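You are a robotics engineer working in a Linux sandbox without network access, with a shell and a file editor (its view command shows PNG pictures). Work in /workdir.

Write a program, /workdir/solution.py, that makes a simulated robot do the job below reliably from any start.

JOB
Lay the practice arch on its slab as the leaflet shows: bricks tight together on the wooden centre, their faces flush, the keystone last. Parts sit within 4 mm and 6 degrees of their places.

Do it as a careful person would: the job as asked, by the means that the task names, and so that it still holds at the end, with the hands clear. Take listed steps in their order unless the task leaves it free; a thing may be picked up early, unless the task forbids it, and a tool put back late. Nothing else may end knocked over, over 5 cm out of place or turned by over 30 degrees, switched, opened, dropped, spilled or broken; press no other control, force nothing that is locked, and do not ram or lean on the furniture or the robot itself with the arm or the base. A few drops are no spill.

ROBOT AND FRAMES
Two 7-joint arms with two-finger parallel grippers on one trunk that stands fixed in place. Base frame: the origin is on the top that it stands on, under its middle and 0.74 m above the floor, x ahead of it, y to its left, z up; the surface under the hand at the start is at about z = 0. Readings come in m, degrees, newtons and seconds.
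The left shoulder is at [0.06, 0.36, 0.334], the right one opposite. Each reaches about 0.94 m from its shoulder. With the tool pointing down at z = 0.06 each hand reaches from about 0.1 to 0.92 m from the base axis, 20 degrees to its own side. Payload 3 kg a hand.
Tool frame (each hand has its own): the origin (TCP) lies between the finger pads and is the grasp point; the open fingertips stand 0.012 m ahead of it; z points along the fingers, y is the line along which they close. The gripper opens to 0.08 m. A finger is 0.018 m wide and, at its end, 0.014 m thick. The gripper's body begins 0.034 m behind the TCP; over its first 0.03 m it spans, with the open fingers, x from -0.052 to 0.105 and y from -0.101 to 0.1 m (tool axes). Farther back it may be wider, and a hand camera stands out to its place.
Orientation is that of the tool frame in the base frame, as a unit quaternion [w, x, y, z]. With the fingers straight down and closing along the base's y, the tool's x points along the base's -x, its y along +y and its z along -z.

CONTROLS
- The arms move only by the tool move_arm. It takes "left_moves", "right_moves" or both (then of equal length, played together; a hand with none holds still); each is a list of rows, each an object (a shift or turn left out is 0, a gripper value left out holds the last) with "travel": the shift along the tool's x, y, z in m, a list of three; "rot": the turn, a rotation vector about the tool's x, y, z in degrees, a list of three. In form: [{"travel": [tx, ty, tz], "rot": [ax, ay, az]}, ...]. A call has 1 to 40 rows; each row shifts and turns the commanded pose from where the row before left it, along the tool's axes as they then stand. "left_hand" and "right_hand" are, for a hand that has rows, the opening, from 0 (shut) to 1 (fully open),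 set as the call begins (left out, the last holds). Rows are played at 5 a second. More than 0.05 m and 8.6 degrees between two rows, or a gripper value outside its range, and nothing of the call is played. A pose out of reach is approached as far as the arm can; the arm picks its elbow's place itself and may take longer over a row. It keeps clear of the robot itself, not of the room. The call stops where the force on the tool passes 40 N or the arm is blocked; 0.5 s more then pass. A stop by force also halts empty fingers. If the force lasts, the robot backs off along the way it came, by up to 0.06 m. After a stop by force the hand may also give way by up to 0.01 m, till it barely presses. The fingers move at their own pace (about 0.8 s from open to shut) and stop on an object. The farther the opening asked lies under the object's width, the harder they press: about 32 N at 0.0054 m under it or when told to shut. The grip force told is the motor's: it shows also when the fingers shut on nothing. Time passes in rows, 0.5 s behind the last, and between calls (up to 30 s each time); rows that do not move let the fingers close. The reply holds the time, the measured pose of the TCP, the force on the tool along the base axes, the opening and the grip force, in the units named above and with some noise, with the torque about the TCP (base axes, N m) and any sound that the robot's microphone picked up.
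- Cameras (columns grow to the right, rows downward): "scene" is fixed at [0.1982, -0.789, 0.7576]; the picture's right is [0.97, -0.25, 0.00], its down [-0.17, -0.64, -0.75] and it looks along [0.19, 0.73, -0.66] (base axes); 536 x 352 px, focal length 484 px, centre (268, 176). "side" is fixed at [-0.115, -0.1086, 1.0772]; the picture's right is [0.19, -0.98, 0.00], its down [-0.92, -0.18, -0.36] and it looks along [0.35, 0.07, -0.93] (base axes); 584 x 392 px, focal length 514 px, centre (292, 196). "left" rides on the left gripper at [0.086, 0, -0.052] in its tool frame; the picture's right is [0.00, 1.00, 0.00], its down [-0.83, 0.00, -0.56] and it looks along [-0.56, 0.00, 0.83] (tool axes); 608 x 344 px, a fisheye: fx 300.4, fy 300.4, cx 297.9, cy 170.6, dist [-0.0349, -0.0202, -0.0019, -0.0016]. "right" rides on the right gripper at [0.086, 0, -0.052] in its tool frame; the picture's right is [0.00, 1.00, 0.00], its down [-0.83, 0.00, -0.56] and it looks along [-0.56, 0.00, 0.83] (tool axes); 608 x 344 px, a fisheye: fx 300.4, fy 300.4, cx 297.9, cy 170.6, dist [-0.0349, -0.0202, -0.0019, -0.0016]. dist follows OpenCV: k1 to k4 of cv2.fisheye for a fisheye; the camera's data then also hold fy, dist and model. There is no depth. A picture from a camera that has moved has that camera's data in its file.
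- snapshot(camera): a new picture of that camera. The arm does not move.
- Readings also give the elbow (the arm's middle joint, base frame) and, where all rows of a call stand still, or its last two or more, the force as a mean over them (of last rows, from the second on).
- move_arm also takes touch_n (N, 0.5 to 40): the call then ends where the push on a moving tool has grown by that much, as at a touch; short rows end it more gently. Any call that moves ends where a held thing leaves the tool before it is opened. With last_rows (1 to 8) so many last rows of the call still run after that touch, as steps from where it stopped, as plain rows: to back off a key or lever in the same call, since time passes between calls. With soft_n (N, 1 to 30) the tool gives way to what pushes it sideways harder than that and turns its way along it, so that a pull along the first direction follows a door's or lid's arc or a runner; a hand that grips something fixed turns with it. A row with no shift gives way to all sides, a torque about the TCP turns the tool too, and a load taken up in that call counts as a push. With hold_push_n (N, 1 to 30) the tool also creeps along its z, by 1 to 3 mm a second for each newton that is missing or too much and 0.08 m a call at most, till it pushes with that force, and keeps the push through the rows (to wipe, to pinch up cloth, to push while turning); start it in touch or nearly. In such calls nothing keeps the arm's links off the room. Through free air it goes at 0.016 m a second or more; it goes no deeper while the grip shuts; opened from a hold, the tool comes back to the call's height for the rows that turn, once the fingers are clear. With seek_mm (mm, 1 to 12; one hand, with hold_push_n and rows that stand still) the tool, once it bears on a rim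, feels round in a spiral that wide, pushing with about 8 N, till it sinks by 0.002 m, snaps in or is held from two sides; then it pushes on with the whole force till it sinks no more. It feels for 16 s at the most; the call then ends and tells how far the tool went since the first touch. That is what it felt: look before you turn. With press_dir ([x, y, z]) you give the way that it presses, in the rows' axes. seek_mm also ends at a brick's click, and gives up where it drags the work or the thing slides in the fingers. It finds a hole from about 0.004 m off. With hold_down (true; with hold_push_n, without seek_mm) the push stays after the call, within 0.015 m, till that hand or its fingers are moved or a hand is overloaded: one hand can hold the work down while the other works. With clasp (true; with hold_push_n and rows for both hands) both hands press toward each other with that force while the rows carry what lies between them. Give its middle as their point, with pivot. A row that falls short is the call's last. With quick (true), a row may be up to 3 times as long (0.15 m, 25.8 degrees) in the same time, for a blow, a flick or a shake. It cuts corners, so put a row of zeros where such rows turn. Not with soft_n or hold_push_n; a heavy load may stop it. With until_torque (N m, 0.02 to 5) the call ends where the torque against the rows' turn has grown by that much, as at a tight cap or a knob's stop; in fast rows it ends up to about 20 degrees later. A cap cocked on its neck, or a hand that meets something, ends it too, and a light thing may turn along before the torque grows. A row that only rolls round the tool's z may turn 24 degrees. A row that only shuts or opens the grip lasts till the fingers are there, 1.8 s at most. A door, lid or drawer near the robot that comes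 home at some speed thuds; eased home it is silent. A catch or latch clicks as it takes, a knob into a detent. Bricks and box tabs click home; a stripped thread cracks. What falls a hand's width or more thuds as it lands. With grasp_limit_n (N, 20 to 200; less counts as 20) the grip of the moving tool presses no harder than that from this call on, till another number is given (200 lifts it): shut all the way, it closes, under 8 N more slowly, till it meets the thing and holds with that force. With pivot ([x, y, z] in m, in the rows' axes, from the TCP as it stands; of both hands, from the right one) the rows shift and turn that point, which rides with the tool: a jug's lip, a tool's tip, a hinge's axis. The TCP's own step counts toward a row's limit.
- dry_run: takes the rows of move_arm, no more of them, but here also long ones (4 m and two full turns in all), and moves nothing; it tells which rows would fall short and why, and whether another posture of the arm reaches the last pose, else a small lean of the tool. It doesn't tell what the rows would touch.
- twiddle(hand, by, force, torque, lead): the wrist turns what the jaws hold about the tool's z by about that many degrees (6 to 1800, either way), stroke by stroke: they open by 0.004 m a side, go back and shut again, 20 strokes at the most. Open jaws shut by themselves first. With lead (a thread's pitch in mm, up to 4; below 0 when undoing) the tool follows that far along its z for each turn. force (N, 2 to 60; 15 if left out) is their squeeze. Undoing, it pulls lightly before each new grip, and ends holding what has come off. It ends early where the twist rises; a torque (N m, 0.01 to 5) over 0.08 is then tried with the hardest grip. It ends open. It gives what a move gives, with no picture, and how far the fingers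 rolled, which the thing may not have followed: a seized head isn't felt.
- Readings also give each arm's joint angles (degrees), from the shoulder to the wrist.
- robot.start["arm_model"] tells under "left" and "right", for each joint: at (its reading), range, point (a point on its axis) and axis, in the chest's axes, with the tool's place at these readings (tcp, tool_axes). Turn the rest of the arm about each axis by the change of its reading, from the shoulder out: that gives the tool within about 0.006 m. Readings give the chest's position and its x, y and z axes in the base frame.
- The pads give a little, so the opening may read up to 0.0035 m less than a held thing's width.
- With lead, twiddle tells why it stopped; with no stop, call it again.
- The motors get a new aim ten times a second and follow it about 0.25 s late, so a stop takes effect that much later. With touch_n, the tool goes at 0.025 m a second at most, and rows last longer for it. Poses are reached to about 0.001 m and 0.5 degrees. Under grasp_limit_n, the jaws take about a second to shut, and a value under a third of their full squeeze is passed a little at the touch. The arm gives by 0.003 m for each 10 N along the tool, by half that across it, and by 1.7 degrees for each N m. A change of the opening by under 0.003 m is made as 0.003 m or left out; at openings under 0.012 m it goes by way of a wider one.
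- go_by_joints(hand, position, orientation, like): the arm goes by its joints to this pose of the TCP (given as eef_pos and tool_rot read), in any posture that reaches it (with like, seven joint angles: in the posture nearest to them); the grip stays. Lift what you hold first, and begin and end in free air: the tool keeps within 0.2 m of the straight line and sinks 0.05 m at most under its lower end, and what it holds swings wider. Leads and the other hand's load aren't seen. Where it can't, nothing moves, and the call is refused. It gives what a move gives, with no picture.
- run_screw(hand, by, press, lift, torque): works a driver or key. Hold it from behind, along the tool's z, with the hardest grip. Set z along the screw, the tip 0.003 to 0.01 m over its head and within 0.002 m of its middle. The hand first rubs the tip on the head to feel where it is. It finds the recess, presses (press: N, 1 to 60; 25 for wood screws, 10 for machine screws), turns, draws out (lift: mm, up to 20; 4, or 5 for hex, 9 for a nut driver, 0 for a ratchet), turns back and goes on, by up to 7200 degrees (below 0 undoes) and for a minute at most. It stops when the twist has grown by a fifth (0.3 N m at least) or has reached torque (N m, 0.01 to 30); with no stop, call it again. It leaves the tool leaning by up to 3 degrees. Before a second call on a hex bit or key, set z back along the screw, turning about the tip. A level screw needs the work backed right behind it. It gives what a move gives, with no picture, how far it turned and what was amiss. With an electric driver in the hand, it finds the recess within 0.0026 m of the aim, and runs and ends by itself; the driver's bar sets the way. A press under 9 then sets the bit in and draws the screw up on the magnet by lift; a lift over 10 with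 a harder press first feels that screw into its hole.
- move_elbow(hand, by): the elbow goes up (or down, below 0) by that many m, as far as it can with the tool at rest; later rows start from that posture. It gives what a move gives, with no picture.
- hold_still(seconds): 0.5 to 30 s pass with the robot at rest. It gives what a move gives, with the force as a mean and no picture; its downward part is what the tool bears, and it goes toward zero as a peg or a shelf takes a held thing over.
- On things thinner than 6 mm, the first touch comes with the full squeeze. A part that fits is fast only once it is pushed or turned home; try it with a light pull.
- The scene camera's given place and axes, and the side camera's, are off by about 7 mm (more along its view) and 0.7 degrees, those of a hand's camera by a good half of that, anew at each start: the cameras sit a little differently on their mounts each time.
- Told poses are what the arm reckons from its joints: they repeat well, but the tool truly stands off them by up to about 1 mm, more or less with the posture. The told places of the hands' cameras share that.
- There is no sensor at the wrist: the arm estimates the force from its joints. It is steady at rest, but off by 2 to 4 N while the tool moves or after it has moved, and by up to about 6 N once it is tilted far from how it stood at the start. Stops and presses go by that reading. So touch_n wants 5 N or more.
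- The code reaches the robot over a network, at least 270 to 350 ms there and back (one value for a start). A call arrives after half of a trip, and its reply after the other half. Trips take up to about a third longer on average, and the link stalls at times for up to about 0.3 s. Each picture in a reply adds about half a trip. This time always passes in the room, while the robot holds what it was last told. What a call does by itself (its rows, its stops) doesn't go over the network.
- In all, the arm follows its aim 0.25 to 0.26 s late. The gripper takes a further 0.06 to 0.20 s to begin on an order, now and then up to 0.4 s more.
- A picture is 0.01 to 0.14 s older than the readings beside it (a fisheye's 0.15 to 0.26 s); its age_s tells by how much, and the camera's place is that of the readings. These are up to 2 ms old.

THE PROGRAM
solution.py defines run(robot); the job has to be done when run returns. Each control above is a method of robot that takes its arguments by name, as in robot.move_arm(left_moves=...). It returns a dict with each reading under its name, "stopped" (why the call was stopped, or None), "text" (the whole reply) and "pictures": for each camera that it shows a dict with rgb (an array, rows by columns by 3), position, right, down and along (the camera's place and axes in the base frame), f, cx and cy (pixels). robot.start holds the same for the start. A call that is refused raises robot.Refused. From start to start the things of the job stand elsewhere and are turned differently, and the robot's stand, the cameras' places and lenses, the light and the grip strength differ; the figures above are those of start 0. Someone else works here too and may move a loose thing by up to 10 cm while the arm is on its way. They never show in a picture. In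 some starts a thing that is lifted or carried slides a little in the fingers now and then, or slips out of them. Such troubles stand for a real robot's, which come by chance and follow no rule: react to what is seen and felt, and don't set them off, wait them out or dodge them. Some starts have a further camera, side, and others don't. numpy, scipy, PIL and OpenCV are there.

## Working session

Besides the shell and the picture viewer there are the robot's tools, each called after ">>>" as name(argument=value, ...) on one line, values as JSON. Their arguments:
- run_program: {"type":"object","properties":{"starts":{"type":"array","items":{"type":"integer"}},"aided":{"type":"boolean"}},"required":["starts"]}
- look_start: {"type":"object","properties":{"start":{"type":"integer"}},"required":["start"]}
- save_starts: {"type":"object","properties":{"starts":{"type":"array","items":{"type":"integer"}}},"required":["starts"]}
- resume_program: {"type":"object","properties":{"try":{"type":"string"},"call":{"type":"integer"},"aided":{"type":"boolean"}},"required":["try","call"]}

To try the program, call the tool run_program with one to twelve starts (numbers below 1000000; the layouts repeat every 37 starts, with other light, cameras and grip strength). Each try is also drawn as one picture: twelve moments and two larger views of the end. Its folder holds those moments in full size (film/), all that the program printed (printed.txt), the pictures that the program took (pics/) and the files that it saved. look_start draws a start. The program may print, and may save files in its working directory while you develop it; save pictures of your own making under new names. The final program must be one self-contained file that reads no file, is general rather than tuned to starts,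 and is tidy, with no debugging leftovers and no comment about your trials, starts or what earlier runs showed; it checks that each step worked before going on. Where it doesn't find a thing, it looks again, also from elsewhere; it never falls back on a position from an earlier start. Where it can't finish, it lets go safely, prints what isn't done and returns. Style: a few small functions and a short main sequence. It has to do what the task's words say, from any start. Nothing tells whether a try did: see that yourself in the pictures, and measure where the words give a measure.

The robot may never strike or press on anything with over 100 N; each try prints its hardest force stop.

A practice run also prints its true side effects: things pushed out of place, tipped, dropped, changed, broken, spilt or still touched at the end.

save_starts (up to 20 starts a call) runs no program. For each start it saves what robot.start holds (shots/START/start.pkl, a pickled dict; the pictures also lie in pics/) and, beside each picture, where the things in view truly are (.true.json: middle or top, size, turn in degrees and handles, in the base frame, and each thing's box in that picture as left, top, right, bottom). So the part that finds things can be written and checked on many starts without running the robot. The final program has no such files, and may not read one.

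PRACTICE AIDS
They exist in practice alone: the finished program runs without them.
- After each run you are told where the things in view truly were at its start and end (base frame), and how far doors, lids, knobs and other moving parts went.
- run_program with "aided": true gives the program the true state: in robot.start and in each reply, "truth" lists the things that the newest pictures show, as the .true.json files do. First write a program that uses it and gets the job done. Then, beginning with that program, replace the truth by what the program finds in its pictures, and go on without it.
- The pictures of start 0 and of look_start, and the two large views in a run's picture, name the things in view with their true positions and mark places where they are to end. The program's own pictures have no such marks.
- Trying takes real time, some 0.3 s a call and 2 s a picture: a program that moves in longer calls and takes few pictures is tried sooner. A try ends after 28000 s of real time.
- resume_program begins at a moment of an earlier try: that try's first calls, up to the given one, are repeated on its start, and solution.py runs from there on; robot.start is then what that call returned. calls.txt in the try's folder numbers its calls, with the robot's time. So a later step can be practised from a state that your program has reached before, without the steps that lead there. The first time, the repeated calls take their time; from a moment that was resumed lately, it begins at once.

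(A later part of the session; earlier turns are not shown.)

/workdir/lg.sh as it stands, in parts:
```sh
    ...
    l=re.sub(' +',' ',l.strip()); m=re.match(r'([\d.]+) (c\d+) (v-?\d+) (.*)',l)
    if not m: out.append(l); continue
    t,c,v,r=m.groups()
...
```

>>> run_program(starts=[1,13,24,28,2,3,5,17,18,20], aided=true)

```text
start 1: the program ran to its end; ended at 263 s after 128 calls; force stops 0; side effects: arch centre is still touched; picture: runs/015_start1/film.png
truly, at the start (base frame, m): arch slab middle [0.364, -0.049, 0.045], turned -88.0 degrees; arch centre middle [0.468, -0.005, 0.034], turned -88.0 degrees; pier brick middle [0.487, 0.291, 0.017], turned 108.0 degrees; skewback middle [0.131, 0.026, 0.019], turned -22.0 degrees; pier brick middle [0.566, -0.304, 0.017], turned -126.0 degrees; skewback middle [0.453, -0.284, 0.019], turned 26.0 degrees; arch brick middle [0.215, 0.135, 0.028], turned 71.0 degrees; arch brick middle [0.344, 0.197, 0.028], turned 81.0 degrees; arch brick middle [0.221, 0.215, 0.028], turned 5.0 degrees; arch brick middle [0.222, -0.074, 0.028], turned -26.0 degrees; arch brick middle [0.24, 0.065, 0.028], turned -175.0 degrees; arch brick middle [0.122, -0.155, 0.028], turned 50.0 degrees; keystone middle [0.221, -0.233, 0.036], turned 4.0 degrees; leaflet middle [0.631, -0.027, 0.133], turned -92.0 degrees; filling collar middle [0.377, 0.41, 0.01], turned 0.0 degrees
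truly, at the end (base frame, m): arch slab middle [0.364, -0.049, 0.045], turned -88.0 degrees; arch centre middle [0.363, -0.049, 0.099], turned -87.0 degrees; pier brick middle [0.487, 0.291, 0.017], turned 108.0 degrees; skewback middle [0.131, 0.026, 0.019], turned -22.0 degrees; pier brick middle [0.566, -0.304, 0.017], turned -126.0 degrees; skewback middle [0.453, -0.284, 0.019], turned 26.0 degrees; arch brick middle [0.215, 0.135, 0.028], turned 71.0 degrees; arch brick middle [0.344, 0.197, 0.028], turned 81.0 degrees; arch brick middle [0.221, 0.215, 0.028], turned 5.0 degrees; arch brick middle [0.222, -0.074, 0.028], turned -26.0 degrees; arch brick middle [0.24, 0.065, 0.028], turned -175.0 degrees; arch brick middle [0.122, -0.155, 0.028], turned 50.0 degrees; keystone middle [0.221, -0.233, 0.036], turned 4.0 degrees; leaflet middle [0.631, -0.027, 0.133], turned -92.0 degrees
CRASH RuntimeError('dev abort: the slab is no longer where it was')
4 troubles: the slab is no longer where it was

start 13: the program ran to its end; ended at 1259 s after 655 calls; force stops 0; side effects: arch brick3 is still touched; picture: runs/015_start13/film.png
truly, at the start (base frame, m): arch slab middle [0.22, 0.109, 0.045], turned -1.0 degrees; arch centre middle [0.485, -0.066, 0.034], turned -81.0 degrees; pier brick middle [0.503, 0.263, 0.017], turned -180.0 degrees; skewback middle [0.459, 0.158, 0.019], turned 96.0 degrees; pier brick middle [0.505, -0.34, 0.017], turned 136.0 degrees; skewback middle [0.327, -0.022, 0.019], turned 23.0 degrees; arch brick middle [0.255, -0.121, 0.028], turned -172.0 degrees; arch brick middle [0.24, 0.302, 0.028], turned 83.0 degrees; arch brick middle [0.371, 0.265, 0.028], turned -161.0 degrees; arch brick middle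 [0.102, -0.159, 0.028], turned 161.0 degrees; arch brick middle [0.231, -0.408, 0.028], turned 116.0 degrees; arch brick middle [0.262, -0.272, 0.028], turned 40.0 degrees; keystone middle [0.409, -0.197, 0.036], turned -142.0 degrees; leaflet middle [0.647, -0.021, 0.133], turned -89.0 degrees; filling collar middle [0.377, 0.41, 0.01], turned 0.0 degrees
truly, at the end (base frame, m): arch slab middle [0.22, 0.109, 0.045], turned -1.0 degrees; arch centre middle [0.219, 0.111, 0.061], turned 179.0 degrees; skewback middle [0.341, 0.107, 0.08], turned -4.0 degrees; pier brick middle [0.341, 0.107, 0.044], turned -3.0 degrees; skewback middle [0.099, 0.111, 0.08], turned 179.0 degrees; arch brick middle [0.309, 0.111, 0.09], turned -3.0 degrees; arch brick middle [0.245, 0.265, 0.028], turned 80.0 degrees; arch brick middle [0.282, 0.11, 0.107], turned -3.0 degrees; arch brick middle [0.252, 0.115, 0.118], turned -2.0 degrees; arch brick middle [0.157, 0.114, 0.108], turned 179.0 degrees; arch brick middle [0.13, 0.114, 0.091], turned -1.0 degrees; keystone middle [0.409, -0.197, 0.036], turned -142.0 degrees; filling collar middle [0.377, 0.41, 0.01], turned 0.0 degrees; wing nut middle [0.282, 0.505, 0.012], turned -10.0 degrees; wing nut middle [0.372, 0.505, 0.012], turned -10.0 degrees; spacer middle [0.247, 0.575, 0.01], turned -90.0 degrees
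CRASH RuntimeError('dev abort: the hand touched something on its way to the brick')
6 troubles: the hand touched something on its way to the brick; the brick does not sit right

start 24: the program ran to its end; ended at 1312 s after 647 calls; force stops 0; side effects: none; picture: runs/015_start24/film.png
truly, at the start (base frame, m): arch slab middle [0.335, -0.009, 0.045], turned -97.0 degrees; arch centre middle [0.473, -0.093, 0.034], turned -81.0 degrees; pier brick middle [0.392, 0.294, 0.017], turned -103.0 degrees; skewback middle [0.502, 0.287, 0.019], turned 16.0 degrees; pier brick middle [0.511, -0.416, 0.017], turned -152.0 degrees; skewback middle [0.09, -0.164, 0.019], turned 2.0 degrees; arch brick middle [0.101, 0.151, 0.028], turned -83.0 degrees; arch brick middle [0.187, 0.044, 0.028], turned -99.0 degrees; arch brick middle [0.19, -0.048, 0.028], turned 16.0 degrees; arch brick middle [0.264, -0.316, 0.028], turned 170.0 degrees; arch brick middle [0.114, -0.038, 0.028], turned 125.0 degrees; arch brick middle [0.218, -0.225, 0.028], turned -90.0 degrees; keystone middle [0.4, -0.258, 0.036], turned -95.0 degrees; leaflet middle [0.637, 0.004, 0.133], turned -86.0 degrees; filling collar middle [0.377, 0.41, 0.01], turned 0.0 degrees
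truly, at the end (base frame, m): arch slab middle [0.335, -0.009, 0.045], turned -97.0 degrees; arch centre middle [0.335, -0.01, 0.061], turned -97.0 degrees; pier brick middle [0.35, 0.111, 0.044], turned 83.0 degrees; skewback middle [0.32, -0.129, 0.08], turned -97.0 degrees; pier brick middle [0.32, -0.13, 0.044], turned -97.0 degrees; skewback middle [0.35, 0.111, 0.08], turned 83.0 degrees; arch brick middle [0.328, -0.071, 0.108], turned 83.0 degrees; arch brick middle [0.34, 0.023, 0.118], turned -97.0 degrees; arch brick middle [0.347, 0.079, 0.09], turned 83.0 degrees; arch brick middle [0.325, -0.098, 0.091], turned -97.0 degrees; arch brick middle [0.344, 0.052, 0.107], turned 83.0 degrees; arch brick middle [0.331, -0.04, 0.119], turned -98.0 degrees; keystone middle [0.336, -0.009, 0.13], turned -97.0 degrees; mould plate middle [0.352, 0.715, 0.049], turned -90.0 degrees; divider middle [0.272, 0.921, 0.031], turned -90.0 degrees; mould wall middle [0.459, 0.84, 0.025], turned -88.0 degrees
The arch is laid.
5 troubles: the pier has slipped from the fingers; the skewback has slipped from the fingers; the brick is not seen in the fingers

start 28: the program ran to its end; ended at 246 s after 126 calls; force stops 0; side effects: arch centre is still touched; picture: runs/015_start28/film.png
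truly, at the start (base frame, m): arch slab middle [0.342, -0.034, 0.045], turned -86.0 degrees; arch centre middle [0.459, -0.014, 0.034], turned -89.0 degrees; pier brick middle [0.387, 0.265, 0.017], turned -130.0 degrees; skewback middle [0.269, 0.235, 0.019], turned -171.0 degrees; pier brick middle [0.533, -0.29, 0.017], turned -107.0 degrees; skewback middle [0.377, -0.33, 0.019], turned -96.0 degrees; arch brick middle [0.129, -0.007, 0.028], turned 73.0 degrees; arch brick middle [0.172, 0.059, 0.028], turned 9.0 degrees; arch brick middle [0.293, 0.33, 0.028], turned -52.0 degrees; arch brick middle [0.193, -0.169, 0.028], turned 57.0 degrees; arch brick middle [0.198, -0.077, 0.028], turned 118.0 degrees; arch brick middle [0.544, -0.185, 0.028], turned -110.0 degrees; keystone middle [0.233, -0.332, 0.036], turned 17.0 degrees; leaflet middle [0.637, 0.075, 0.133], turned -93.0 degrees
truly, at the end (base frame, m): arch slab middle [0.342, -0.034, 0.045], turned -86.0 degrees; arch centre middle [0.341, -0.033, 0.1], turned -86.0 degrees; pier brick middle [0.387, 0.265, 0.017], turned -130.0 degrees; skewback middle [0.269, 0.235, 0.019], turned -171.0 degrees; pier brick middle [0.533, -0.29, 0.017], turned -107.0 degrees; skewback middle [0.377, -0.33, 0.019], turned -96.0 degrees; arch brick middle [0.129, -0.007, 0.028], turned 73.0 degrees; arch brick middle [0.172, 0.059, 0.028], turned 9.0 degrees; arch brick middle [0.293, 0.33, 0.028], turned -52.0 degrees; arch brick middle [0.193, -0.169, 0.028], turned 57.0 degrees; arch brick middle [0.198, -0.077, 0.028], turned 118.0 degrees; arch brick middle [0.544, -0.185, 0.028], turned -110.0 degrees; keystone middle [0.233, -0.332, 0.036], turned 17.0 degrees; leaflet middle [0.637, 0.075, 0.133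], turned -93.0 degrees
CRASH RuntimeError('dev abort: the slab is no longer where it was')
4 troubles: the slab is no longer where it was

start 2: the program ran to its end; ended at 874 s after 366 calls; force stops 0; side effects: none; picture: runs/015_start2/film.png
truly, at the start (base frame, m): arch slab middle [0.352, -0.032, 0.045], turned -91.0 degrees; arch centre middle [0.465, -0.028, 0.034], turned -83.0 degrees; pier brick middle [0.421, 0.258, 0.017], turned -49.0 degrees; skewback middle [0.188, 0.274, 0.019], turned 51.0 degrees; pier brick middle [0.143, -0.218, 0.017], turned 157.0 degrees; skewback middle [0.475, -0.201, 0.019], turned 26.0 degrees; arch brick middle [0.336, 0.21, 0.028], turned -15.0 degrees; arch brick middle [0.45, 0.155, 0.028], turned -9.0 degrees; arch brick middle [0.208, 0.023, 0.028], turned 110.0 degrees; arch brick middle [0.214, -0.072, 0.028], turned 51.0 degrees; arch brick middle [0.382, -0.445, 0.028], turned -64.0 degrees; arch brick middle [0.31, -0.364, 0.028], turned 105.0 degrees; keystone middle [0.659, -0.205, 0.036], turned -59.0 degrees; leaflet middle [0.63, 0.083, 0.133], turned -90.0 degrees; filling collar middle [0.377, 0.41, 0.01], turned 0.0 degrees; wing nut middle [0.372, 0.505, 0.012], turned -10.0 degrees
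truly, at the end (base frame, m): arch slab middle [0.352, -0.032, 0.045], turned -91.0 degrees; arch centre middle [0.351, -0.032, 0.061], turned -91.0 degrees; pier brick middle [0.35, -0.153, 0.044], turned -91.0 degrees; skewback middle [0.188, 0.274, 0.019], turned 51.0 degrees; pier brick middle [0.352, 0.089, 0.044], turned 90.0 degrees; skewback middle [0.353, 0.089, 0.08], turned 90.0 degrees; arch brick middle [0.348, 0.23, 0.028], turned -39.0 degrees; arch brick middle [0.45, 0.155, 0.028], turned -9.0 degrees; arch brick middle [0.208, 0.023, 0.028], turned 110.0 degrees; arch brick middle [0.214, -0.072, 0.028], turned 51.0 degrees; arch brick middle [0.382, -0.445, 0.028], turned -64.0 degrees; arch brick middle [0.31, -0.364, 0.028], turned 105.0 degrees; keystone middle [0.659, -0.205, 0.036], turned -59.0 degrees; mould plate middle [0.352, 0.715, 0.049], turned -90.0 degrees; divider middle [0.272, 0.921, 0.031], turned -90.0 degrees; mould wall middle [0.459, 0.84, 0.025], turned -88.0 degrees
Not laid: skewback +1, brick +3, brick -3, brick +2, brick -2, brick +1, brick -1, keystone +0
0 troubles:

start 3: the program ran to its end; ended at 842 s after 457 calls; force stops 0; side effects: none; picture: runs/015_start3/film.png
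truly, at the start (base frame, m): arch slab middle [0.349, -0.433, 0.045], turned -91.0 degrees; arch centre middle [0.472, -0.532, 0.034], turned 97.0 degrees; pier brick middle [0.471, -0.177, 0.017], turned 150.0 degrees; skewback middle [0.321, -0.123, 0.019], turned -69.0 degrees; pier brick middle [0.101, -0.693, 0.017], turned -108.0 degrees; skewback middle [0.437, -0.68, 0.019], turned 15.0 degrees; arch brick middle [0.191, -0.27, 0.028], turned 69.0 degrees; arch brick middle [0.208, -0.409, 0.028], turned 149.0 degrees; arch brick middle [0.138, -0.156, 0.028], turned 23.0 degrees; arch brick middle [0.216, -0.649, 0.028], turned 177.0 degrees; arch brick middle [0.325, -0.836, 0.028], turned 47.0 degrees; arch brick middle [0.14, -0.506, 0.028], turned 160.0 degrees; keystone middle [0.412, -0.762, 0.036], turned 164.0 degrees; filling collar middle [0.377, 0.01, 0.01], turned 0.0 degrees; leaflet middle [0.625, -0.459, 0.133], turned -90.0 degrees; wing nut middle [0.372, 0.105, 0.012], turned -10.0 degrees
truly, at the end (base frame, m): arch slab middle [0.349, -0.433, 0.045], turned -91.0 degrees; arch centre middle [0.35, -0.434, 0.061], turned -91.0 degrees; pier brick middle [0.347, -0.555, 0.044], turned -91.0 degrees; skewback middle [0.348, -0.555, 0.08], turned -91.0 degrees; pier brick middle [0.351, -0.312, 0.044], turned 89.0 degrees; skewback middle [0.351, -0.312, 0.08], turned 89.0 degrees; arch brick middle [0.35, -0.371, 0.107], turned -91.0 degrees; arch brick middle [0.348, -0.465, 0.119], turned 89.0 degrees; arch brick middle [0.349, -0.496, 0.108], turned 89.0 degrees; arch brick middle [0.351, -0.344, 0.09], turned 89.0 degrees; arch brick middle [0.348, -0.523, 0.091], turned 89.0 degrees; arch brick middle [0.349, -0.401, 0.118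], turned 89.0 degrees; keystone middle [0.35, -0.433, 0.13], turned -91.0 degrees; divider middle [0.272, 0.629, 0.031], turned -90.0 degrees; divider middle [0.272, 0.593, 0.031], turned -90.0 degrees; cell cover middle [0.372, 0.618, 0.02], turned -89.0 degrees
The arch is laid.
0 troubles:

start 5: the program ran to its end; ended at 1190 s after 580 calls; force stops 0; side effects: none; picture: runs/015_start5/film.png
truly, at the start (base frame, m): arch slab middle [0.344, -0.052, 0.045], turned -90.0 degrees; arch centre middle [0.464, -0.036, 0.034], turned -98.0 degrees; pier brick middle [0.401, 0.205, 0.017], turned 147.0 degrees; skewback middle [0.077, 0.188, 0.019], turned -37.0 degrees; pier brick middle [0.459, -0.348, 0.017], turned -90.0 degrees; skewback middle [0.215, -0.407, 0.019], turned 67.0 degrees; arch brick middle [0.201, 0.127, 0.028], turned 151.0 degrees; arch brick middle [0.173, -0.099, 0.028], turned -17.0 degrees; arch brick middle [0.268, 0.266, 0.028], turned 170.0 degrees; arch brick middle [0.364, -0.373, 0.028], turned 82.0 degrees; arch brick middle [0.243, -0.124, 0.028], turned 179.0 degrees; arch brick middle [0.202, -0.23, 0.028], turned 178.0 degrees; keystone middle [0.269, -0.277, 0.036], turned -162.0 degrees; leaflet middle [0.621, -0.087, 0.133], turned -87.0 degrees
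truly, at the end (base frame, m): arch slab middle [0.344, -0.052, 0.045], turned -90.0 degrees; arch centre middle [0.345, -0.053, 0.061], turned -90.0 degrees; pier brick middle [0.343, 0.069, 0.044], turned 91.0 degrees; skewback middle [0.344, 0.069, 0.08], turned 90.0 degrees; pier brick middle [0.346, -0.174, 0.044], turned -90.0 degrees; skewback middle [0.346, -0.174, 0.08], turned -90.0 degrees; arch brick middle [0.346, -0.115, 0.107], turned -90.0 degrees; arch brick middle [0.345, -0.142, 0.091], turned 91.0 degrees; arch brick middle [0.345, 0.01, 0.107], turned 91.0 degrees; arch brick middle [0.487, -0.056, 0.016], turned 6.0 degrees; arch brick middle [0.344, 0.037, 0.09], turned 91.0 degrees; arch brick middle [0.345, -0.02, 0.118], turned 91.0 degrees; keystone middle [0.432, -0.303, 0.036], turned 140.0 degrees; leaflet middle [0.621, -0.087, 0.133], turned -87.0 degrees; mould plate middle [0.352, 0.715, 0.049], turned -90.0 degrees; spacer middle [0.247, 0.575, 0.01], turned -90.0 degrees
CRASH RuntimeError('dev abort: the brick has slipped from the fingers')
7 troubles: the pier has slipped from the fingers; the brick is not seen in the fingers; the brick has slipped from the fingers

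start 17: the program ran to its end; ended at 588 s after 254 calls; force stops 2, the hardest at 40 N; side effects: none; picture: runs/015_start17/film.png
truly, at the start (base frame, m): arch slab middle [0.318, 0.022, 0.045], turned 90.0 degrees; arch centre middle [0.423, 0.075, 0.034], turned -84.0 degrees; pier brick middle [0.54, 0.382, 0.017], turned -14.0 degrees; skewback middle [0.207, 0.326, 0.019], turned -96.0 degrees; pier brick middle [0.179, -0.048, 0.017], turned 104.0 degrees; skewback middle [0.305, -0.265, 0.019], turned 73.0 degrees; arch brick middle [0.052, 0.126, 0.028], turned 114.0 degrees; arch brick middle [0.28, 0.253, 0.028], turned -47.0 degrees; arch brick middle [0.426, 0.315, 0.028], turned 66.0 degrees; arch brick middle [0.162, 0.078, 0.028], turned -110.0 degrees; arch brick middle [0.387, -0.226, 0.028], turned 62.0 degrees; arch brick middle [0.205, -0.235, 0.028], turned -29.0 degrees; keystone middle [0.197, -0.161, 0.036], turned 15.0 degrees; leaflet middle [0.573, 0.032, 0.133], turned -90.0 degrees; filling collar middle [0.327, 0.51, 0.01], turned 0.0 degrees; wing nut middle [0.322, 0.605, 0.012], turned -10.0 degrees
truly, at the end (base frame, m): arch slab middle [0.318, 0.022, 0.045], turned 90.0 degrees; arch centre middle [0.318, 0.022, 0.061], turned -90.0 degrees; pier brick middle [0.316, 0.143, 0.044], turned 90.0 degrees; skewback middle [0.207, 0.326, 0.019], turned -96.0 degrees; pier brick middle [0.318, -0.098, 0.044], turned -90.0 degrees; skewback middle [0.318, 0.144, 0.08], turned 90.0 degrees; arch brick middle [0.052, 0.126, 0.028], turned 114.0 degrees; arch brick middle [0.272, 0.343, 0.028], turned -99.0 degrees; arch brick middle [0.426, 0.315, 0.028], turned 66.0 degrees; arch brick middle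 [0.162, 0.078, 0.028], turned -110.0 degrees; arch brick middle [0.387, -0.226, 0.028], turned 62.0 degrees; arch brick middle [0.205, -0.235, 0.028], turned -29.0 degrees; keystone middle [0.197, -0.161, 0.036], turned 15.0 degrees; mould wall middle [0.417, 0.69, 0.025], turned 91.0 degrees; mould plate middle [0.302, 0.815, 0.049], turned -90.0 degrees; spacer middle [0.197, 0.675, 0.01], turned -90.0 degrees
Not laid: skewback +1, brick +3, brick -3, brick +2, brick -2, brick +1, brick -1, keystone +0
2 troubles: the right arm was held up on its way

start 18: the program ran to its end; ended at 904 s after 470 calls; force stops 0; side effects: none; picture: runs/015_start18/film.png
truly, at the start (base frame, m): arch slab middle [0.373, -0.06, 0.045], turned -91.0 degrees; arch centre middle [0.474, -0.025, 0.034], turned -88.0 degrees; pier brick middle [0.367, 0.188, 0.017], turned -8.0 degrees; skewback middle [0.258, 0.211, 0.019], turned 73.0 degrees; pier brick middle [0.213, -0.125, 0.017], turned 56.0 degrees; skewback middle [0.42, -0.32, 0.019], turned -112.0 degrees; arch brick middle [0.14, 0.1, 0.028], turned 117.0 degrees; arch brick middle [0.179, 0.209, 0.028], turned -37.0 degrees; arch brick middle [0.449, 0.314, 0.028], turned -67.0 degrees; arch brick middle [0.326, -0.381, 0.028], turned -22.0 degrees; arch brick middle [0.118, -0.108, 0.028], turned -129.0 degrees; arch brick middle [0.125, 0.025, 0.028], turned 66.0 degrees; keystone middle [0.315, -0.279, 0.036], turned -6.0 degrees; leaflet middle [0.618, -0.006, 0.133], turned -89.0 degrees
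truly, at the end (base frame, m): arch slab middle [0.373, -0.06, 0.045], turned -91.0 degrees; arch centre middle [0.373, -0.061, 0.061], turned -90.0 degrees; pier brick middle [0.373, -0.182, 0.044], turned -92.0 degrees; skewback middle [0.374, 0.061, 0.08], turned 90.0 degrees; pier brick middle [0.374, 0.061, 0.044], turned 89.0 degrees; skewback middle [0.372, -0.182, 0.08], turned -90.0 degrees; arch brick middle [0.373, 0.002, 0.107], turned 90.0 degrees; arch brick middle [0.373, -0.028, 0.118], turned -91.0 degrees; arch brick middle [0.373, 0.029, 0.09], turned -90.0 degrees; arch brick middle [0.373, -0.123, 0.108], turned 90.0 degrees; arch brick middle [0.371, -0.15, 0.091], turned -90.0 degrees; arch brick middle [0.373, -0.093, 0.118], turned 89.0 degrees; keystone middle [0.372, -0.061, 0.13], turned -91.0 degrees; mould plate middle [0.352, 0.715, 0.049], turned -90.0 degrees; leaflet middle [0.641, 0.715, 0.133], turned -90.0 degrees
The arch is laid.
0 troubles:

start 20: the program ran to its end; ended at 536 s after 396 calls; force stops 0; side effects: arch skew1 is still touched; picture: runs/015_start20/film.png
truly, at the start (base frame, m): arch slab middle [0.347, -0.188, 0.045], turned -91.0 degrees; arch centre middle [0.463, -0.196, 0.034], turned -79.0 degrees; pier brick middle [0.163, 0.084, 0.017], turned -18.0 degrees; skewback middle [0.461, 0.076, 0.019], turned -59.0 degrees; pier brick middle [0.448, -0.372, 0.017], turned -91.0 degrees; skewback middle [0.148, -0.492, 0.019], turned 177.0 degrees; arch brick middle [0.164, -0.17, 0.028], turned -28.0 degrees; arch brick middle [0.152, -0.04, 0.028], turned -108.0 degrees; arch brick middle [0.279, 0.043, 0.028], turned 60.0 degrees; arch brick middle [0.395, -0.577,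 0.028], turned -10.0 degrees; arch brick middle [0.231, -0.372, 0.028], turned -45.0 degrees; arch brick middle [0.536, -0.536, 0.028], turned 107.0 degrees; keystone middle [0.22, -0.268, 0.036], turned -179.0 degrees; leaflet middle [0.618, -0.198, 0.133], turned -90.0 degrees; filling collar middle [0.377, 0.21, 0.01], turned 0.0 degrees
truly, at the end (base frame, m): arch slab middle [0.347, -0.188, 0.045], turned -91.0 degrees; arch centre middle [0.347, -0.187, 0.061], turned -91.0 degrees; pier brick middle [0.349, -0.067, 0.044], turned 89.0 degrees; skewback middle [0.35, -0.066, 0.08], turned 89.0 degrees; pier brick middle [0.346, -0.309, 0.044], turned -92.0 degrees; skewback middle [0.148, -0.491, 0.028], turned 177.0 degrees; arch brick middle [0.164, -0.17, 0.028], turned -28.0 degrees; arch brick middle [0.152, -0.04, 0.028], turned -108.0 degrees; arch brick middle [0.279, 0.043, 0.028], turned 60.0 degrees; arch brick middle [0.395, -0.577, 0.028], turned -10.0 degrees; arch brick middle [0.231, -0.372, 0.028], turned -45.0 degrees; arch brick middle [0.536, -0.536, 0.028], turned 107.0 degrees; keystone middle [0.22, -0.268, 0.036], turned -179.0 degrees; mould wall middle [0.459, 0.64, 0.025], turned -88.0 degrees; mould plate middle [0.352, 0.515, 0.049], turned -90.0 degrees
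CRASH Trouble('the right arm was held up on its way')
4 troubles: the skewback did not come up; the right arm was held up on its way
```

```bash
cd /workdir; for s in 1 28 13; do echo "=== $s"; sh lg.sh 015_start$s 0 60 190; done
```

```text
=== 1
c45 v9 PLAN left centre [.468 -.005 0] -> [.364 -.049 .027] centre 0 1.2 [0 0 50] [0 8] x AXISy rest 0 skew 0
c65 v14 refit slab (0.0 0.6 0.1 | 0.0 0.0 -0.0) rating 0.38 n1 [0. 0.57] [ 0. 11.] z 0.2
c65 v14 TROUBLE the slab is no longer where it was
c78 v17 found [] missing before []
c79 v17 PLAN left centre [.427 -.079 .214] -> [.364 -.049 .027] centre 0 .1 [-1 -1 50] [-0 8] x AXISy rest 4 skew 0
c86 v19 refit slab (-0.0 0.5 0.1 | 0.0 0.0 -0.0) rating 0.37 n1 [0. 0.56] [ 0. 10.] z 0.3
c86 v19 TROUBLE the slab is no longer where it was
c99 v22 found [] missing before []
c100 v22 PLAN left centre [.426 -.08 .215] -> [.364 -.048 .027] centre 0 .1 [-1 -1 50] [-0 8] x AXISy rest 4 skew 0
c107 v24 refit slab (-0.0 0.6 0.1 | 0.0 0.0 -0.0) rating 0.37 n1 [0. 0.55] [ 0. 11.] z 0.3
c107 v24 TROUBLE the slab is no longer where it was
c120 v27 found [] missing before []
c121 v27 PLAN left centre [.427 -.079 .215] -> [.364 -.048 .027] centre 0 .1 [-1 -1 50] [-0 8] x AXISy rest 4 skew 0
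c128 v29 refit slab (0.0 0.4 -0.1 | 0.0 -0.0 -0.0) rating 0.39 n1 [0. 0.58] [ 0. 11.] z 0.2
c128 v29 TROUBLE the slab is no longer where it was
c128 v29 CRASH Traceback (most recent call last):
File "solution.py", line 1165, in run
if not advance(site):
~~~~~~~^^^^^^
File "solution.py", line 1153, in advance
(lay if plan.place else set_down)(site, plan)
~~~~~~~~~~~~~~~~~~~~~~~~~~~~~~~~~^^^^^^^^^^^^
File "solution.py", line 1097, in lay
take_aim(site, arm, views, leeway(np.eye(4), (2, 2, 0.7), (0.1, 0.1, 0.3)))
~~~~~~~~^^^^^^^^^^^^^^^^^^^^^^^^^^^^^^^^^^^^^^^^^^^^^^^^^^^^^^^^^^^^^^^^^^^
File "solution.py", line 1086, in take_aim
raise Trouble("the slab is no longer where it was", site.slab.middle)
<run_path>.Trouble: the slab is no longer where it was

During handling of the above exception, another exception occurred:

Traceback (most recent call last):
File "solution.py", line 1292, in run
_run(proxy)
~~~~^^^^^^^
File "solution.py", line 1169, in run
note("TROUBLE", trouble)
~~~~^^^^^^^^^^^^^^^^^^^^
File "solution.py", line 1212, in note
raise RuntimeError("dev abort: " + str(a[0]))
RuntimeError: dev abort: the slab is no longer where it was

c128 v29 real 469 cpu 43
=== 28
c43 v9 PLAN left centre [.458 -.013 0] -> [.341 -.033 .027] centre 0 .0 [0 0 50] [0 0] x AXISy rest 0 skew 0
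c63 v14 refit slab (-0.0 0.9 0.1 | 0.0 0.0 -0.0) rating 0.29 n1 [0. 0.54] [0. 5.] z 0.4
c63 v14 TROUBLE the slab is no longer where it was
c76 v17 found [] missing before []
c77 v17 PLAN left centre [.399 -.06 .213] -> [.342 -.033 .027] centre 0 .0 [-0 -0 50] [0 -1] x AXISy rest 4 skew 0
c84 v19 refit slab (-0.0 1.2 0.1 | 0.0 0.0 -0.0) rating 0.27 n1 [0. 0.49] [0. 6.] z 0.4
c84 v19 TROUBLE the slab is no longer where it was
c97 v22 found [] missing before []
c98 v22 PLAN left centre [.399 -.06 .213] -> [.342 -.033 .027] centre 0 .0 [-0 -0 50] [0 -1] x AXISy rest 4 skew 0
c105 v24 refit slab (-0.0 1.0 0.0 | 0.0 0.0 -0.0) rating 0.27 n1 [0. 0.51] [0. 5.] z 0.3
c105 v24 TROUBLE the slab is no longer where it was
c118 v27 found [] missing before []
c119 v27 PLAN left centre [.399 -.059 .213] -> [.342 -.034 .027] centre 0 .0 [-0 -0 50] [0 -1] x AXISy rest 4 skew 0
c126 v29 refit slab (-0.0 1.0 0.2 | 0.0 0.0 -0.0) rating 0.31 n1 [0. 0.54] [0. 6.] z 0.5
c126 v29 TROUBLE the slab is no longer where it was
c126 v29 CRASH Traceback (most recent call last):
File "solution.py", line 1165, in run
if not advance(site):
~~~~~~~^^^^^^
File "solution.py", line 1153, in advance
(lay if plan.place else set_down)(site, plan)
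~~~~~~~~~~~~~~~~~~~~~~~~~~~~~~~~~^^^^^^^^^^^^
File "solution.py", line 1097, in lay
take_aim(site, arm, views, leeway(np.eye(4), (2, 2, 0.7), (0.1, 0.1, 0.3)))
~~~~~~~~^^^^^^^^^^^^^^^^^^^^^^^^^^^^^^^^^^^^^^^^^^^^^^^^^^^^^^^^^^^^^^^^^^^
File "solution.py", line 1086, in take_aim
raise Trouble("the slab is no longer where it was", site.slab.middle)
<run_path>.Trouble: the slab is no longer where it was

During handling of the above exception, another exception occurred:

Traceback (most recent call last):
File "solution.py", line 1292, in run
_run(proxy)
~~~~^^^^^^^
File "solution.py", line 1169, in run
note("TROUBLE", trouble)
~~~~^^^^^^^^^^^^^^^^^^^^
File "solution.py", line 1212, in note
raise RuntimeError("dev abort: " + str(a[0]))
RuntimeError: dev abort: the slab is no longer where it was

c126 v29 real 475 cpu 44
=== 13
c43 v9 PLAN right centre [.484 -.066 0] -> [.219 .109 .027] centre 0 1.7 [0 0 50] [0 -8] x AXISy rest 0 skew 0
c74 v16 PLAN right pier [.503 -.341 0] -> [.338 .105 .027] pier 1 5.6 [4 0 31] [0 16] x AXISy rest 0 skew 0
c105 v23 PLAN left pier [.502 .262 0] -> [.096 .112 .028] pier -1 14.9 [4 0 31] [0 16] x AXISy rest 0 skew 0
c133 v30 refit pier (-0.4 0.7 0.5 | -0.5 4.2 0.5) rating 0.68 n1 [0.63 0.74] [46. 76.] z 28.4
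c133 v30 RELEASED pier (-0.6 -0.0 1.3 | -0.7 3.7 0.5)
c137 v30 PLAN left skewback [.458 .157 0] -> [.341 .106 .061] skewback 1 .3 [10 0 26] [0 -8] x AXISy rest 0 skew 0
c168 v37 PLAN right skewback [.326 -.023 0] -> [.098 .112 .061] skewback -1 8.6 [10 0 26] [0 32] x AXISy rest 0 skew 0
c200 v44 PLAN left brick [.253 -.121 0] -> [.29 .107 .07] brick 3 1.1 [0 0 40] [0 8] x AXISy rest 0 skew 0
c232 v51 PLAN right brick [.261 -.273 0] -> [.148 .111 .069] brick -3 10.2 [0 0 40] [0 -40] x AXISy rest 0 skew 0
c265 v58 PLAN left brick [.37 .264 0] -> [.268 .107 .083] brick 2 .5 [0 0 40] [0 8] x AXISy rest 0 skew 0
c298 v65 PLAN right brick [.23 -.408 0] -> [.169 .11 .083] brick -2 11.8 [0 0 49] [0 -56] x AXISy rest 0 skew 0
c331 v72 PLAN left brick [.1 -.159 0] -> [.243 .107 .092] brick 1 14.2 [0 0 40] [0 -8] x AXISy rest 0 skew 0
c366 v79 PLAN left brick [.239 .301 0] -> [.245 .265 0] None 5.2 [0 -16 37] [40 0] x AXISx rest 0 skew 0 (3 dry: row 10: the arm would meet the robot's body)
c408 v84 PLAN right brick [.245 .265 -.001] -> [.193 .11 .091] brick -1 10.7 [0 0 40] [0 -24] x AXISy rest 0 skew 0 (15 dry: row 12: the arm would meet the other arm)
c416 v86 STOP right the arm was blocked (forearm on something outside)[-0.9, -1.7, -2.2] w 0.0539 []
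c416 v86 TROUBLE the hand touched something on its way to the brick
c435 v89 RELEASED brick (-1.1 2.8 -0.4 | -0.1 1.7 0.0)
c435 v89 found [] missing before []
c436 v89 PLAN right brick [.243 .111 .092] -> [.245 .108 .092] brick 1 .1 [0 0 40] [0 8] x AXISy rest 4 skew 0
c465 v96 refit brick (-3.4 0.2 1.7 | -0.3 5.2 0.1) rating 0.75 n1 [0.86 0.72] [30. 30.] z 92.3
c465 v96 RELEASED brick (-2.0 1.0 -1.0 | -0.2 4.7 0.0)
c465 v96 TROUBLE the brick does not sit right
c486 v99 refit brick (1.1 -0.7 1.2 | -0.9 -4.1 -0.9) rating 0.73 n1 [0.76 0.73] [105. 231.] z 91.6
c486 v99 found [] missing before []
c492 v99 PLAN right brick [.245 .264 0] -> [.193 .109 .091] brick -1 10.5 [0 0 40] [0 -24] x AXISy rest 0 skew 0 (5 dry: row 13: the arm would meet the other arm)
c500 v101 STOP right the arm was blocked (forearm on something outside)[-0.6, -3.4, -0.6] w 0.0539 []
c500 v101 TROUBLE the hand touched something on its way to the brick
c520 v104 refit brick (-0.5 1.3 -0.1 | 1.1 -1.1 0.6) rating 0.43 n1 [0.34 0.47] [ 38. 112.] z 82.4
c520 v104 refit brick (-0.1 3.8 -0.7 | 0.7 2.2 0.6) rating 0.61 n1 [0.7 0.58] [ 83. 164.] z 91.7
c520 v104 RELEASED brick (-0.9 4.1 -0.7 | -0.4 2.8 -0.3)
c520 v104 found [] missing before []
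c521 v104 PLAN right brick [.243 .112 .092] -> [.245 .108 .092] brick 1 .1 [0 0 40] [0 8] x AXISy rest 4 skew 0
c545 v110 refit brick (0.4 0.0 -0.3 | 0.1 -0.8 0.1) rating 0.45 n8 [0.16 0.79] [15. 24.] z 103.7
c546 v110 SEATED brick (0.7 1.0 -2.2 | -0.1 -0.6 -0.1)
c554 v111 PLAN right brick [.244 .265 -0] -> [.193 .108 .092] brick -1 10.6 [0 0 40] [0 -24] x AXISy rest 0 skew 0
c562 v113 STOP right the arm was blocked (forearm on something outside)[0.1, -0.7, -2.4] w 0.0539 []
c562 v113 TROUBLE the hand touched something on its way to the brick
c583 v116 RELEASED brick (0.9 3.6 -1.2 | 2.1 -0.7 0.2)
c583 v116 RELEASED brick (0.5 2.8 -0.1 | -0.3 -0.2 0.4)
c583 v116 found [] missing before []
c584 v116 PLAN left brick [.27 .112 .082] -> [.269 .108 .083] brick 2 1.1 [0 0 40] [0 8] x AXISy rest 4 skew 0
c618 v123 PLAN right brick [.244 .264 0] -> [.194 .11 .091] brick -1 10.8 [0 0 40] [0 -24] x AXISy rest 0 skew 0
c626 v125 STOP right the arm was blocked (forearm on something outside)[-0.8, -0.8, -1.3] w 0.0539 []
c626 v125 TROUBLE the hand touched something on its way to the brick
c646 v128 RELEASED brick (-0.1 2.5 -0.0 | -1.4 -0.1 -1.2)
c646 v128 RELEASED brick (-0.1 4.2 0.4 | -0.4 0.4 -0.7)
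c646 v128 found [] missing before []
c647 v128 PLAN right brick [.244 .265 0] -> [.194 .11 .092] brick -1 10.8 [0 0 40] [0 -24] x AXISy rest 0 skew 0
c655 v130 STOP right the arm was blocked (forearm on something outside)[-0.9, -0.8, -1.4] w 0.0539 []
c655 v130 TROUBLE the hand touched something on its way to the brick
c655 v130 CRASH Traceback (most recent call last):
File "solution.py", line 1165, in run
if not advance(site):
~~~~~~~^^^^^^
File "solution.py", line 1152, in advance
pick(site, plan)
~~~~^^^^^^^^^^^^
File "solution.py", line 1049, in pick
raise Trouble(f"the hand touched something on its way to the {part.kind}", part.middle)
<run_path>.Trouble: the hand touched something on its way to the brick
```

```bash
cd /workdir && sed -i 's/    if not m: out.append(l); continue/    if not m:\n        if "Error" in l and "dev abort" not in l: out.append(l)\n        continue/' lg.sh; for s in 2 17 20 5; do echo "=== $s"; sh lg.sh 015_start$s 0 70 170; done
```

```text
=== 2
c47 v9 PLAN left centre [.465 -.027 0] -> [.351 -.031 .027] centre 0 .6 [0 0 50] [0 8] x AXISy rest 0 skew 0
c79 v16 PLAN left pier [.421 .258 0] -> [.349 -.153 .027] pier 1 9.2 [4 0 31] [0 0] x AXISy rest 0 skew 0
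c103 v22 NOTE short pier [ 0.4 -0.1 57.2]
c104 v22 NOTE short pier [-0. -0.2 56.2]
c118 v23 PLAN none (5 dry: row 10: the arm would meet the robot's body)
c158 v33 found [] missing before []
c161 v33 PLAN right pier [.142 -.217 -.001] -> [.498 -.321 0] None 35.1 [-21 -0 25] [0 50] x AXISy rest 0 skew 15 (2 dry: row 10: the arm would meet the robot's body)
c173 v36 refit pier (1.2 -2.7 -0.8 | -2.5 -0.3 -4.4) rating 0.80 n1 [0.79 0.85] [47. 82.] z 50.0
c187 v38 PLAN right pier [.498 -.321 0] -> [.353 .09 .027] pier -1 8.2 [4 0 31] [0 0] x AXISy rest 0 skew 0
c218 v45 PLAN right skewback [.475 -.2 0] -> [.352 .09 .061] skewback -1 .0 [10 0 26] [0 0] x AXISy rest 0 skew 0
c245 v52 refit slab (-1.2 0.1 0.2 | 0.0 0.0 0.1) rating 0.34 n1 [0.03 0.85] [10. 72.] z 1.0
c253 v52 PLAN right brick [.335 .211 0] -> [.348 .229 0] None 3.2 [0 -0 37] [-0 -0] x AXISx rest 0 skew 0 (4 dry: row 8: the arm is stretched)
c282 v57 PLAN none (4 dry: row 8: the arm is stretched)
c323 v67 found [] missing before []
c323 v67 PLAN none
c366 v77 found [] missing before []
c366 v77 PLAN none
c366 v77 real 1224 cpu 299
=== 17
c5 v-1 STOP right the force on the tool passed its limit at 40 N (the readings are from after the stop)[-4.2, -1.8, 2.2] w 0.08 []
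c5 v-1 TROUBLE the right arm was held up on its way
c7 v-1 PLAN none
c11 v-1 STOP right the force on the tool passed its limit at 40 N (the readings are from after the stop)[-0.8, -1.2, -0.7] w 0.08 []
c11 v-1 TROUBLE the right arm was held up on its way
c13 v-1 PLAN none
c55 v9 PLAN right centre [.422 .075 0] -> [.317 .023 .027] centre 0 4.1 [0 0 50] [0 8] x AXISy rest 0 skew 8
c67 v12 refit centre (-0.5 -0.9 -3.2 | 0.1 -0.6 -0.7) rating 0.66 n1 [0.74 0.62] [60. 58.] z 48.4
c78 v15 SEATED centre (1.6 0.1 -2.1 | 0.0 -0.8 -0.3)
c86 v16 PLAN left pier [.54 .382 0] -> [.316 .146 .026] pier -1 7.6 [4 0 31] [0 16] x AXISy rest 0 skew 0
c118 v23 PLAN left pier [.179 -.048 0] -> [.318 -.099 .027] pier 1 11.2 [4 0 31] [0 8] x AXISy rest 0 skew 0
c151 v30 PLAN right skewback [.305 -.264 0] -> [.317 .144 .061] skewback -1 8.2 [22 0 33] [0 -8] x AXISy rest 0 skew 0
c184 v37 PLAN left brick [.28 .253 0] -> [.274 .342 0] None 6.9 [0 -16 37] [40 0] x AXISx rest 0 skew 0 (2 dry: row 8: the arm would meet the other arm)
c212 v42 PLAN none (3 dry: row 8: the arm would meet the other arm)
c254 v52 found [] missing before []
c254 v52 PLAN none
c254 v52 real 921 cpu 178
=== 20
c45 v9 PLAN left centre [.461 -.197 0] -> [.345 -.189 .027] centre 0 3.7 [0 0 50] [0 -8] x AXISy rest 0 skew 8
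c76 v16 PLAN right pier [.161 .084 0] -> [.35 -.068 .027] pier 1 11.1 [4 0 31] [0 0] x AXISy rest 0 skew 0
c109 v23 PLAN right pier [.446 -.373 0] -> [.456 -.454 0] None 4.8 [19 -0 25] [0 -10] x AXISy rest 0 skew 8
c134 v28 PLAN right pier [.457 -.454 0] -> [.343 -.309 .027] pier -1 13.8 [4 0 31] [0 16] x AXISy rest 0 skew 15
c164 v35 PLAN right skewback [.459 .075 0] -> [.349 -.068 .06] skewback 1 1.9 [10 0 26] [0 0] x AXISy rest 0 skew 0
c254 v42 PLAN right skewback [.146 -.492 0] -> [.344 -.309 .061] skewback -1 27.8 [10 0 33] [0 40] x AXISy rest 0 skew 0 (58 dry: row 10: the arm would meet the robot's b
c264 v44 TROUBLE the skewback did not come up
c295 v44 PLAN none (31 dry: row 1: joint 4 at its end (1 is at the shoulder))
c299 v44 TROUBLE the right arm was held up on its way
c329 v44 PLAN none (30 dry: row 1: joint 4 at its end (1 is at the shoulder))
c333 v44 TROUBLE the right arm was held up on its way
c363 v44 PLAN none (30 dry: row 1: joint 4 at its end (1 is at the shoulder))
c367 v44 TROUBLE the right arm was held up on its way
c395 v44 PLAN none (28 dry: row 1: joint 4 at its end (1 is at the shoulder))
c396 v44 CRASH Traceback (most recent call last):
c396 v44 real 1054 cpu 120
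=== 5
c45 v9 PLAN left centre [.464 -.036 0] -> [.344 -.052 .027] centre 0 3.3 [0 0 50] [0 0] x AXISy rest 0 skew 8
c76 v16 PLAN right pier [.46 -.348 0] -> [.346 -.173 .027] pier 1 6.9 [4 0 31] [0 16] x AXISy rest 0 skew 0
c86 v18 STOP right the held thing left the tool[-0.7, -0.5, -0.8] w 0.0359 []
c86 v18 TROUBLE the pier has slipped from the fingers
c88 v18 TROUBLE the pier has slipped from the fingers
c106 v21 found [(pier, ([ 0.447, -0.345, 0.017]), ([0., 0., 1.]))] missing before [pier]
c107 v21 PLAN right pier [.447 -.345 0] -> [.346 -.173 .027] pier 1 5.7 [4 0 31] [0 16] x AXISy rest 0 skew 0
c138 v28 PLAN left pier [.401 .205 0] -> [.343 .07 .027] pier -1 16.3 [4 0 31] [0 16] x AXISy rest 0 skew 15
c149 v31 refit pier (0.2 -2.0 -0.7 | -9.7 0.2 -2.5) rating 0.63 n1 [0.62 0.67] [62. 91.] z 48.7
c169 v35 PLAN right skewback [.078 .188 0] -> [.344 .069 .061] skewback -1 12.0 [22 0 33] [0 -32] x AXISy rest 0 skew 0
c204 v42 PLAN right keystone [.27 -.277 .001] -> [.433 -.301 0] None 3.8 [8 -0 53] [0 -30] x AXISy rest 0 skew 0 (2 dry: row 8: the arm would meet the other arm)
c234 v47 PLAN right brick [.365 -.373 0] -> [.183 -.001 0] None 4.1 [0 -0 37] [0 -10] x AXISy rest 0 skew 0 (5 dry: row 7: the arm would meet the robot's body)
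c250 v51 refit brick (-1.9 -0.8 -6.0 | -1.7 16.9 -0.6) rating 0.24 n8 [0.42 0.21] [30. 41.] z 46.9
c250 v51 TROUBLE the brick is not seen in the fingers
c268 v54 found [(brick, ([0.213, 0.059, 0.016]), ([-1. , -0. , 0.1]))] missing before [brick]
c275 v54 PLAN left skewback [.216 -.407 -0] -> [.333 .199 0] None 37.9 [33 -0 33] [0 -30] x AXISy rest 0 skew 22 (6 dry: row 7: the arm would meet the robot's body)
c287 v57 refit skewback (-3.0 -1.8 -5.5 | -8.7 -1.8 -1.4) rating 0.51 n8 [0.54 0.66] [30. 24.] z 43.8
c301 v59 PLAN right skewback [.335 .197 0] -> [.346 -.172 .061] skewback 1 2.8 [10 0 33] [0 -0] x AXISy rest 0 skew 0
c333 v66 PLAN left brick [.243 -.124 0] -> [.343 .021 .069] brick -3 1.2 [0 0 40] [0 -8] x AXISy rest 0 skew 0
c367 v73 PLAN left brick [.173 -.098 0] -> [.345 -.123 .069] brick 3 2.6 [0 0 40] [0 16] x AXISy rest 0 skew 0
c401 v80 PLAN right brick [.268 .266 0] -> [.344 -.003 .084] brick -2 3.0 [0 0 40] [0 -16] x AXISy rest 0 skew 0
c434 v87 PLAN right brick [.202 .127 0] -> [.345 -.101 .084] brick 2 3.9 [0 0 40] [0 16] x AXISy rest 0 skew 0
c468 v94 PLAN left brick [.203 -.23 -0] -> [.344 -.025 .092] brick -1 6.6 [0 0 40] [0 -32] x AXISy rest 0 skew 0
c478 v96 STOP left the held thing left the tool[0.7, -0.8, -1.9] w 0.0339 []
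c478 v96 TROUBLE the brick has slipped from the fingers
c480 v96 TROUBLE the brick has slipped from the fingers
c501 v99 found [(brick, ([ 0.201, -0.228, 0.027]), ([0., 0., 1.]))] missing before [brick]
c502 v99 PLAN left brick [.201 -.228 0] -> [.344 -.026 .093] brick -1 7.1 [0 0 40] [0 -32] x AXISy rest 0 skew 0
c536 v106 PLAN right brick [.211 .032 .013] -> [.283 -.351 0] None 18.9 [-8 -0 29] [0 60] x AXISy rest 1 skew 8
c549 v109 refit brick (-1.6 -1.3 0.7 | 2.7 0.2 6.2) rating 0.60 n8 [0.67 0.65] [15. 22.] z 67.4
c565 v111 PLAN right brick [.281 -.351 -0] -> [.345 -.077 .092] brick 1 9.0 [0 0 49] [0 32] x AXISy rest 0 skew 0
c578 v114 STOP right the held thing left the tool[-1.3, 0.9, 0.8] w 0.0222 ['heard: thud']
c578 v114 TROUBLE the brick has slipped from the fingers
c580 v114 TROUBLE the brick has slipped from the fingers
c580 v114 CRASH Traceback (most recent call last):
c580 v114 real 1606 cpu 233
```

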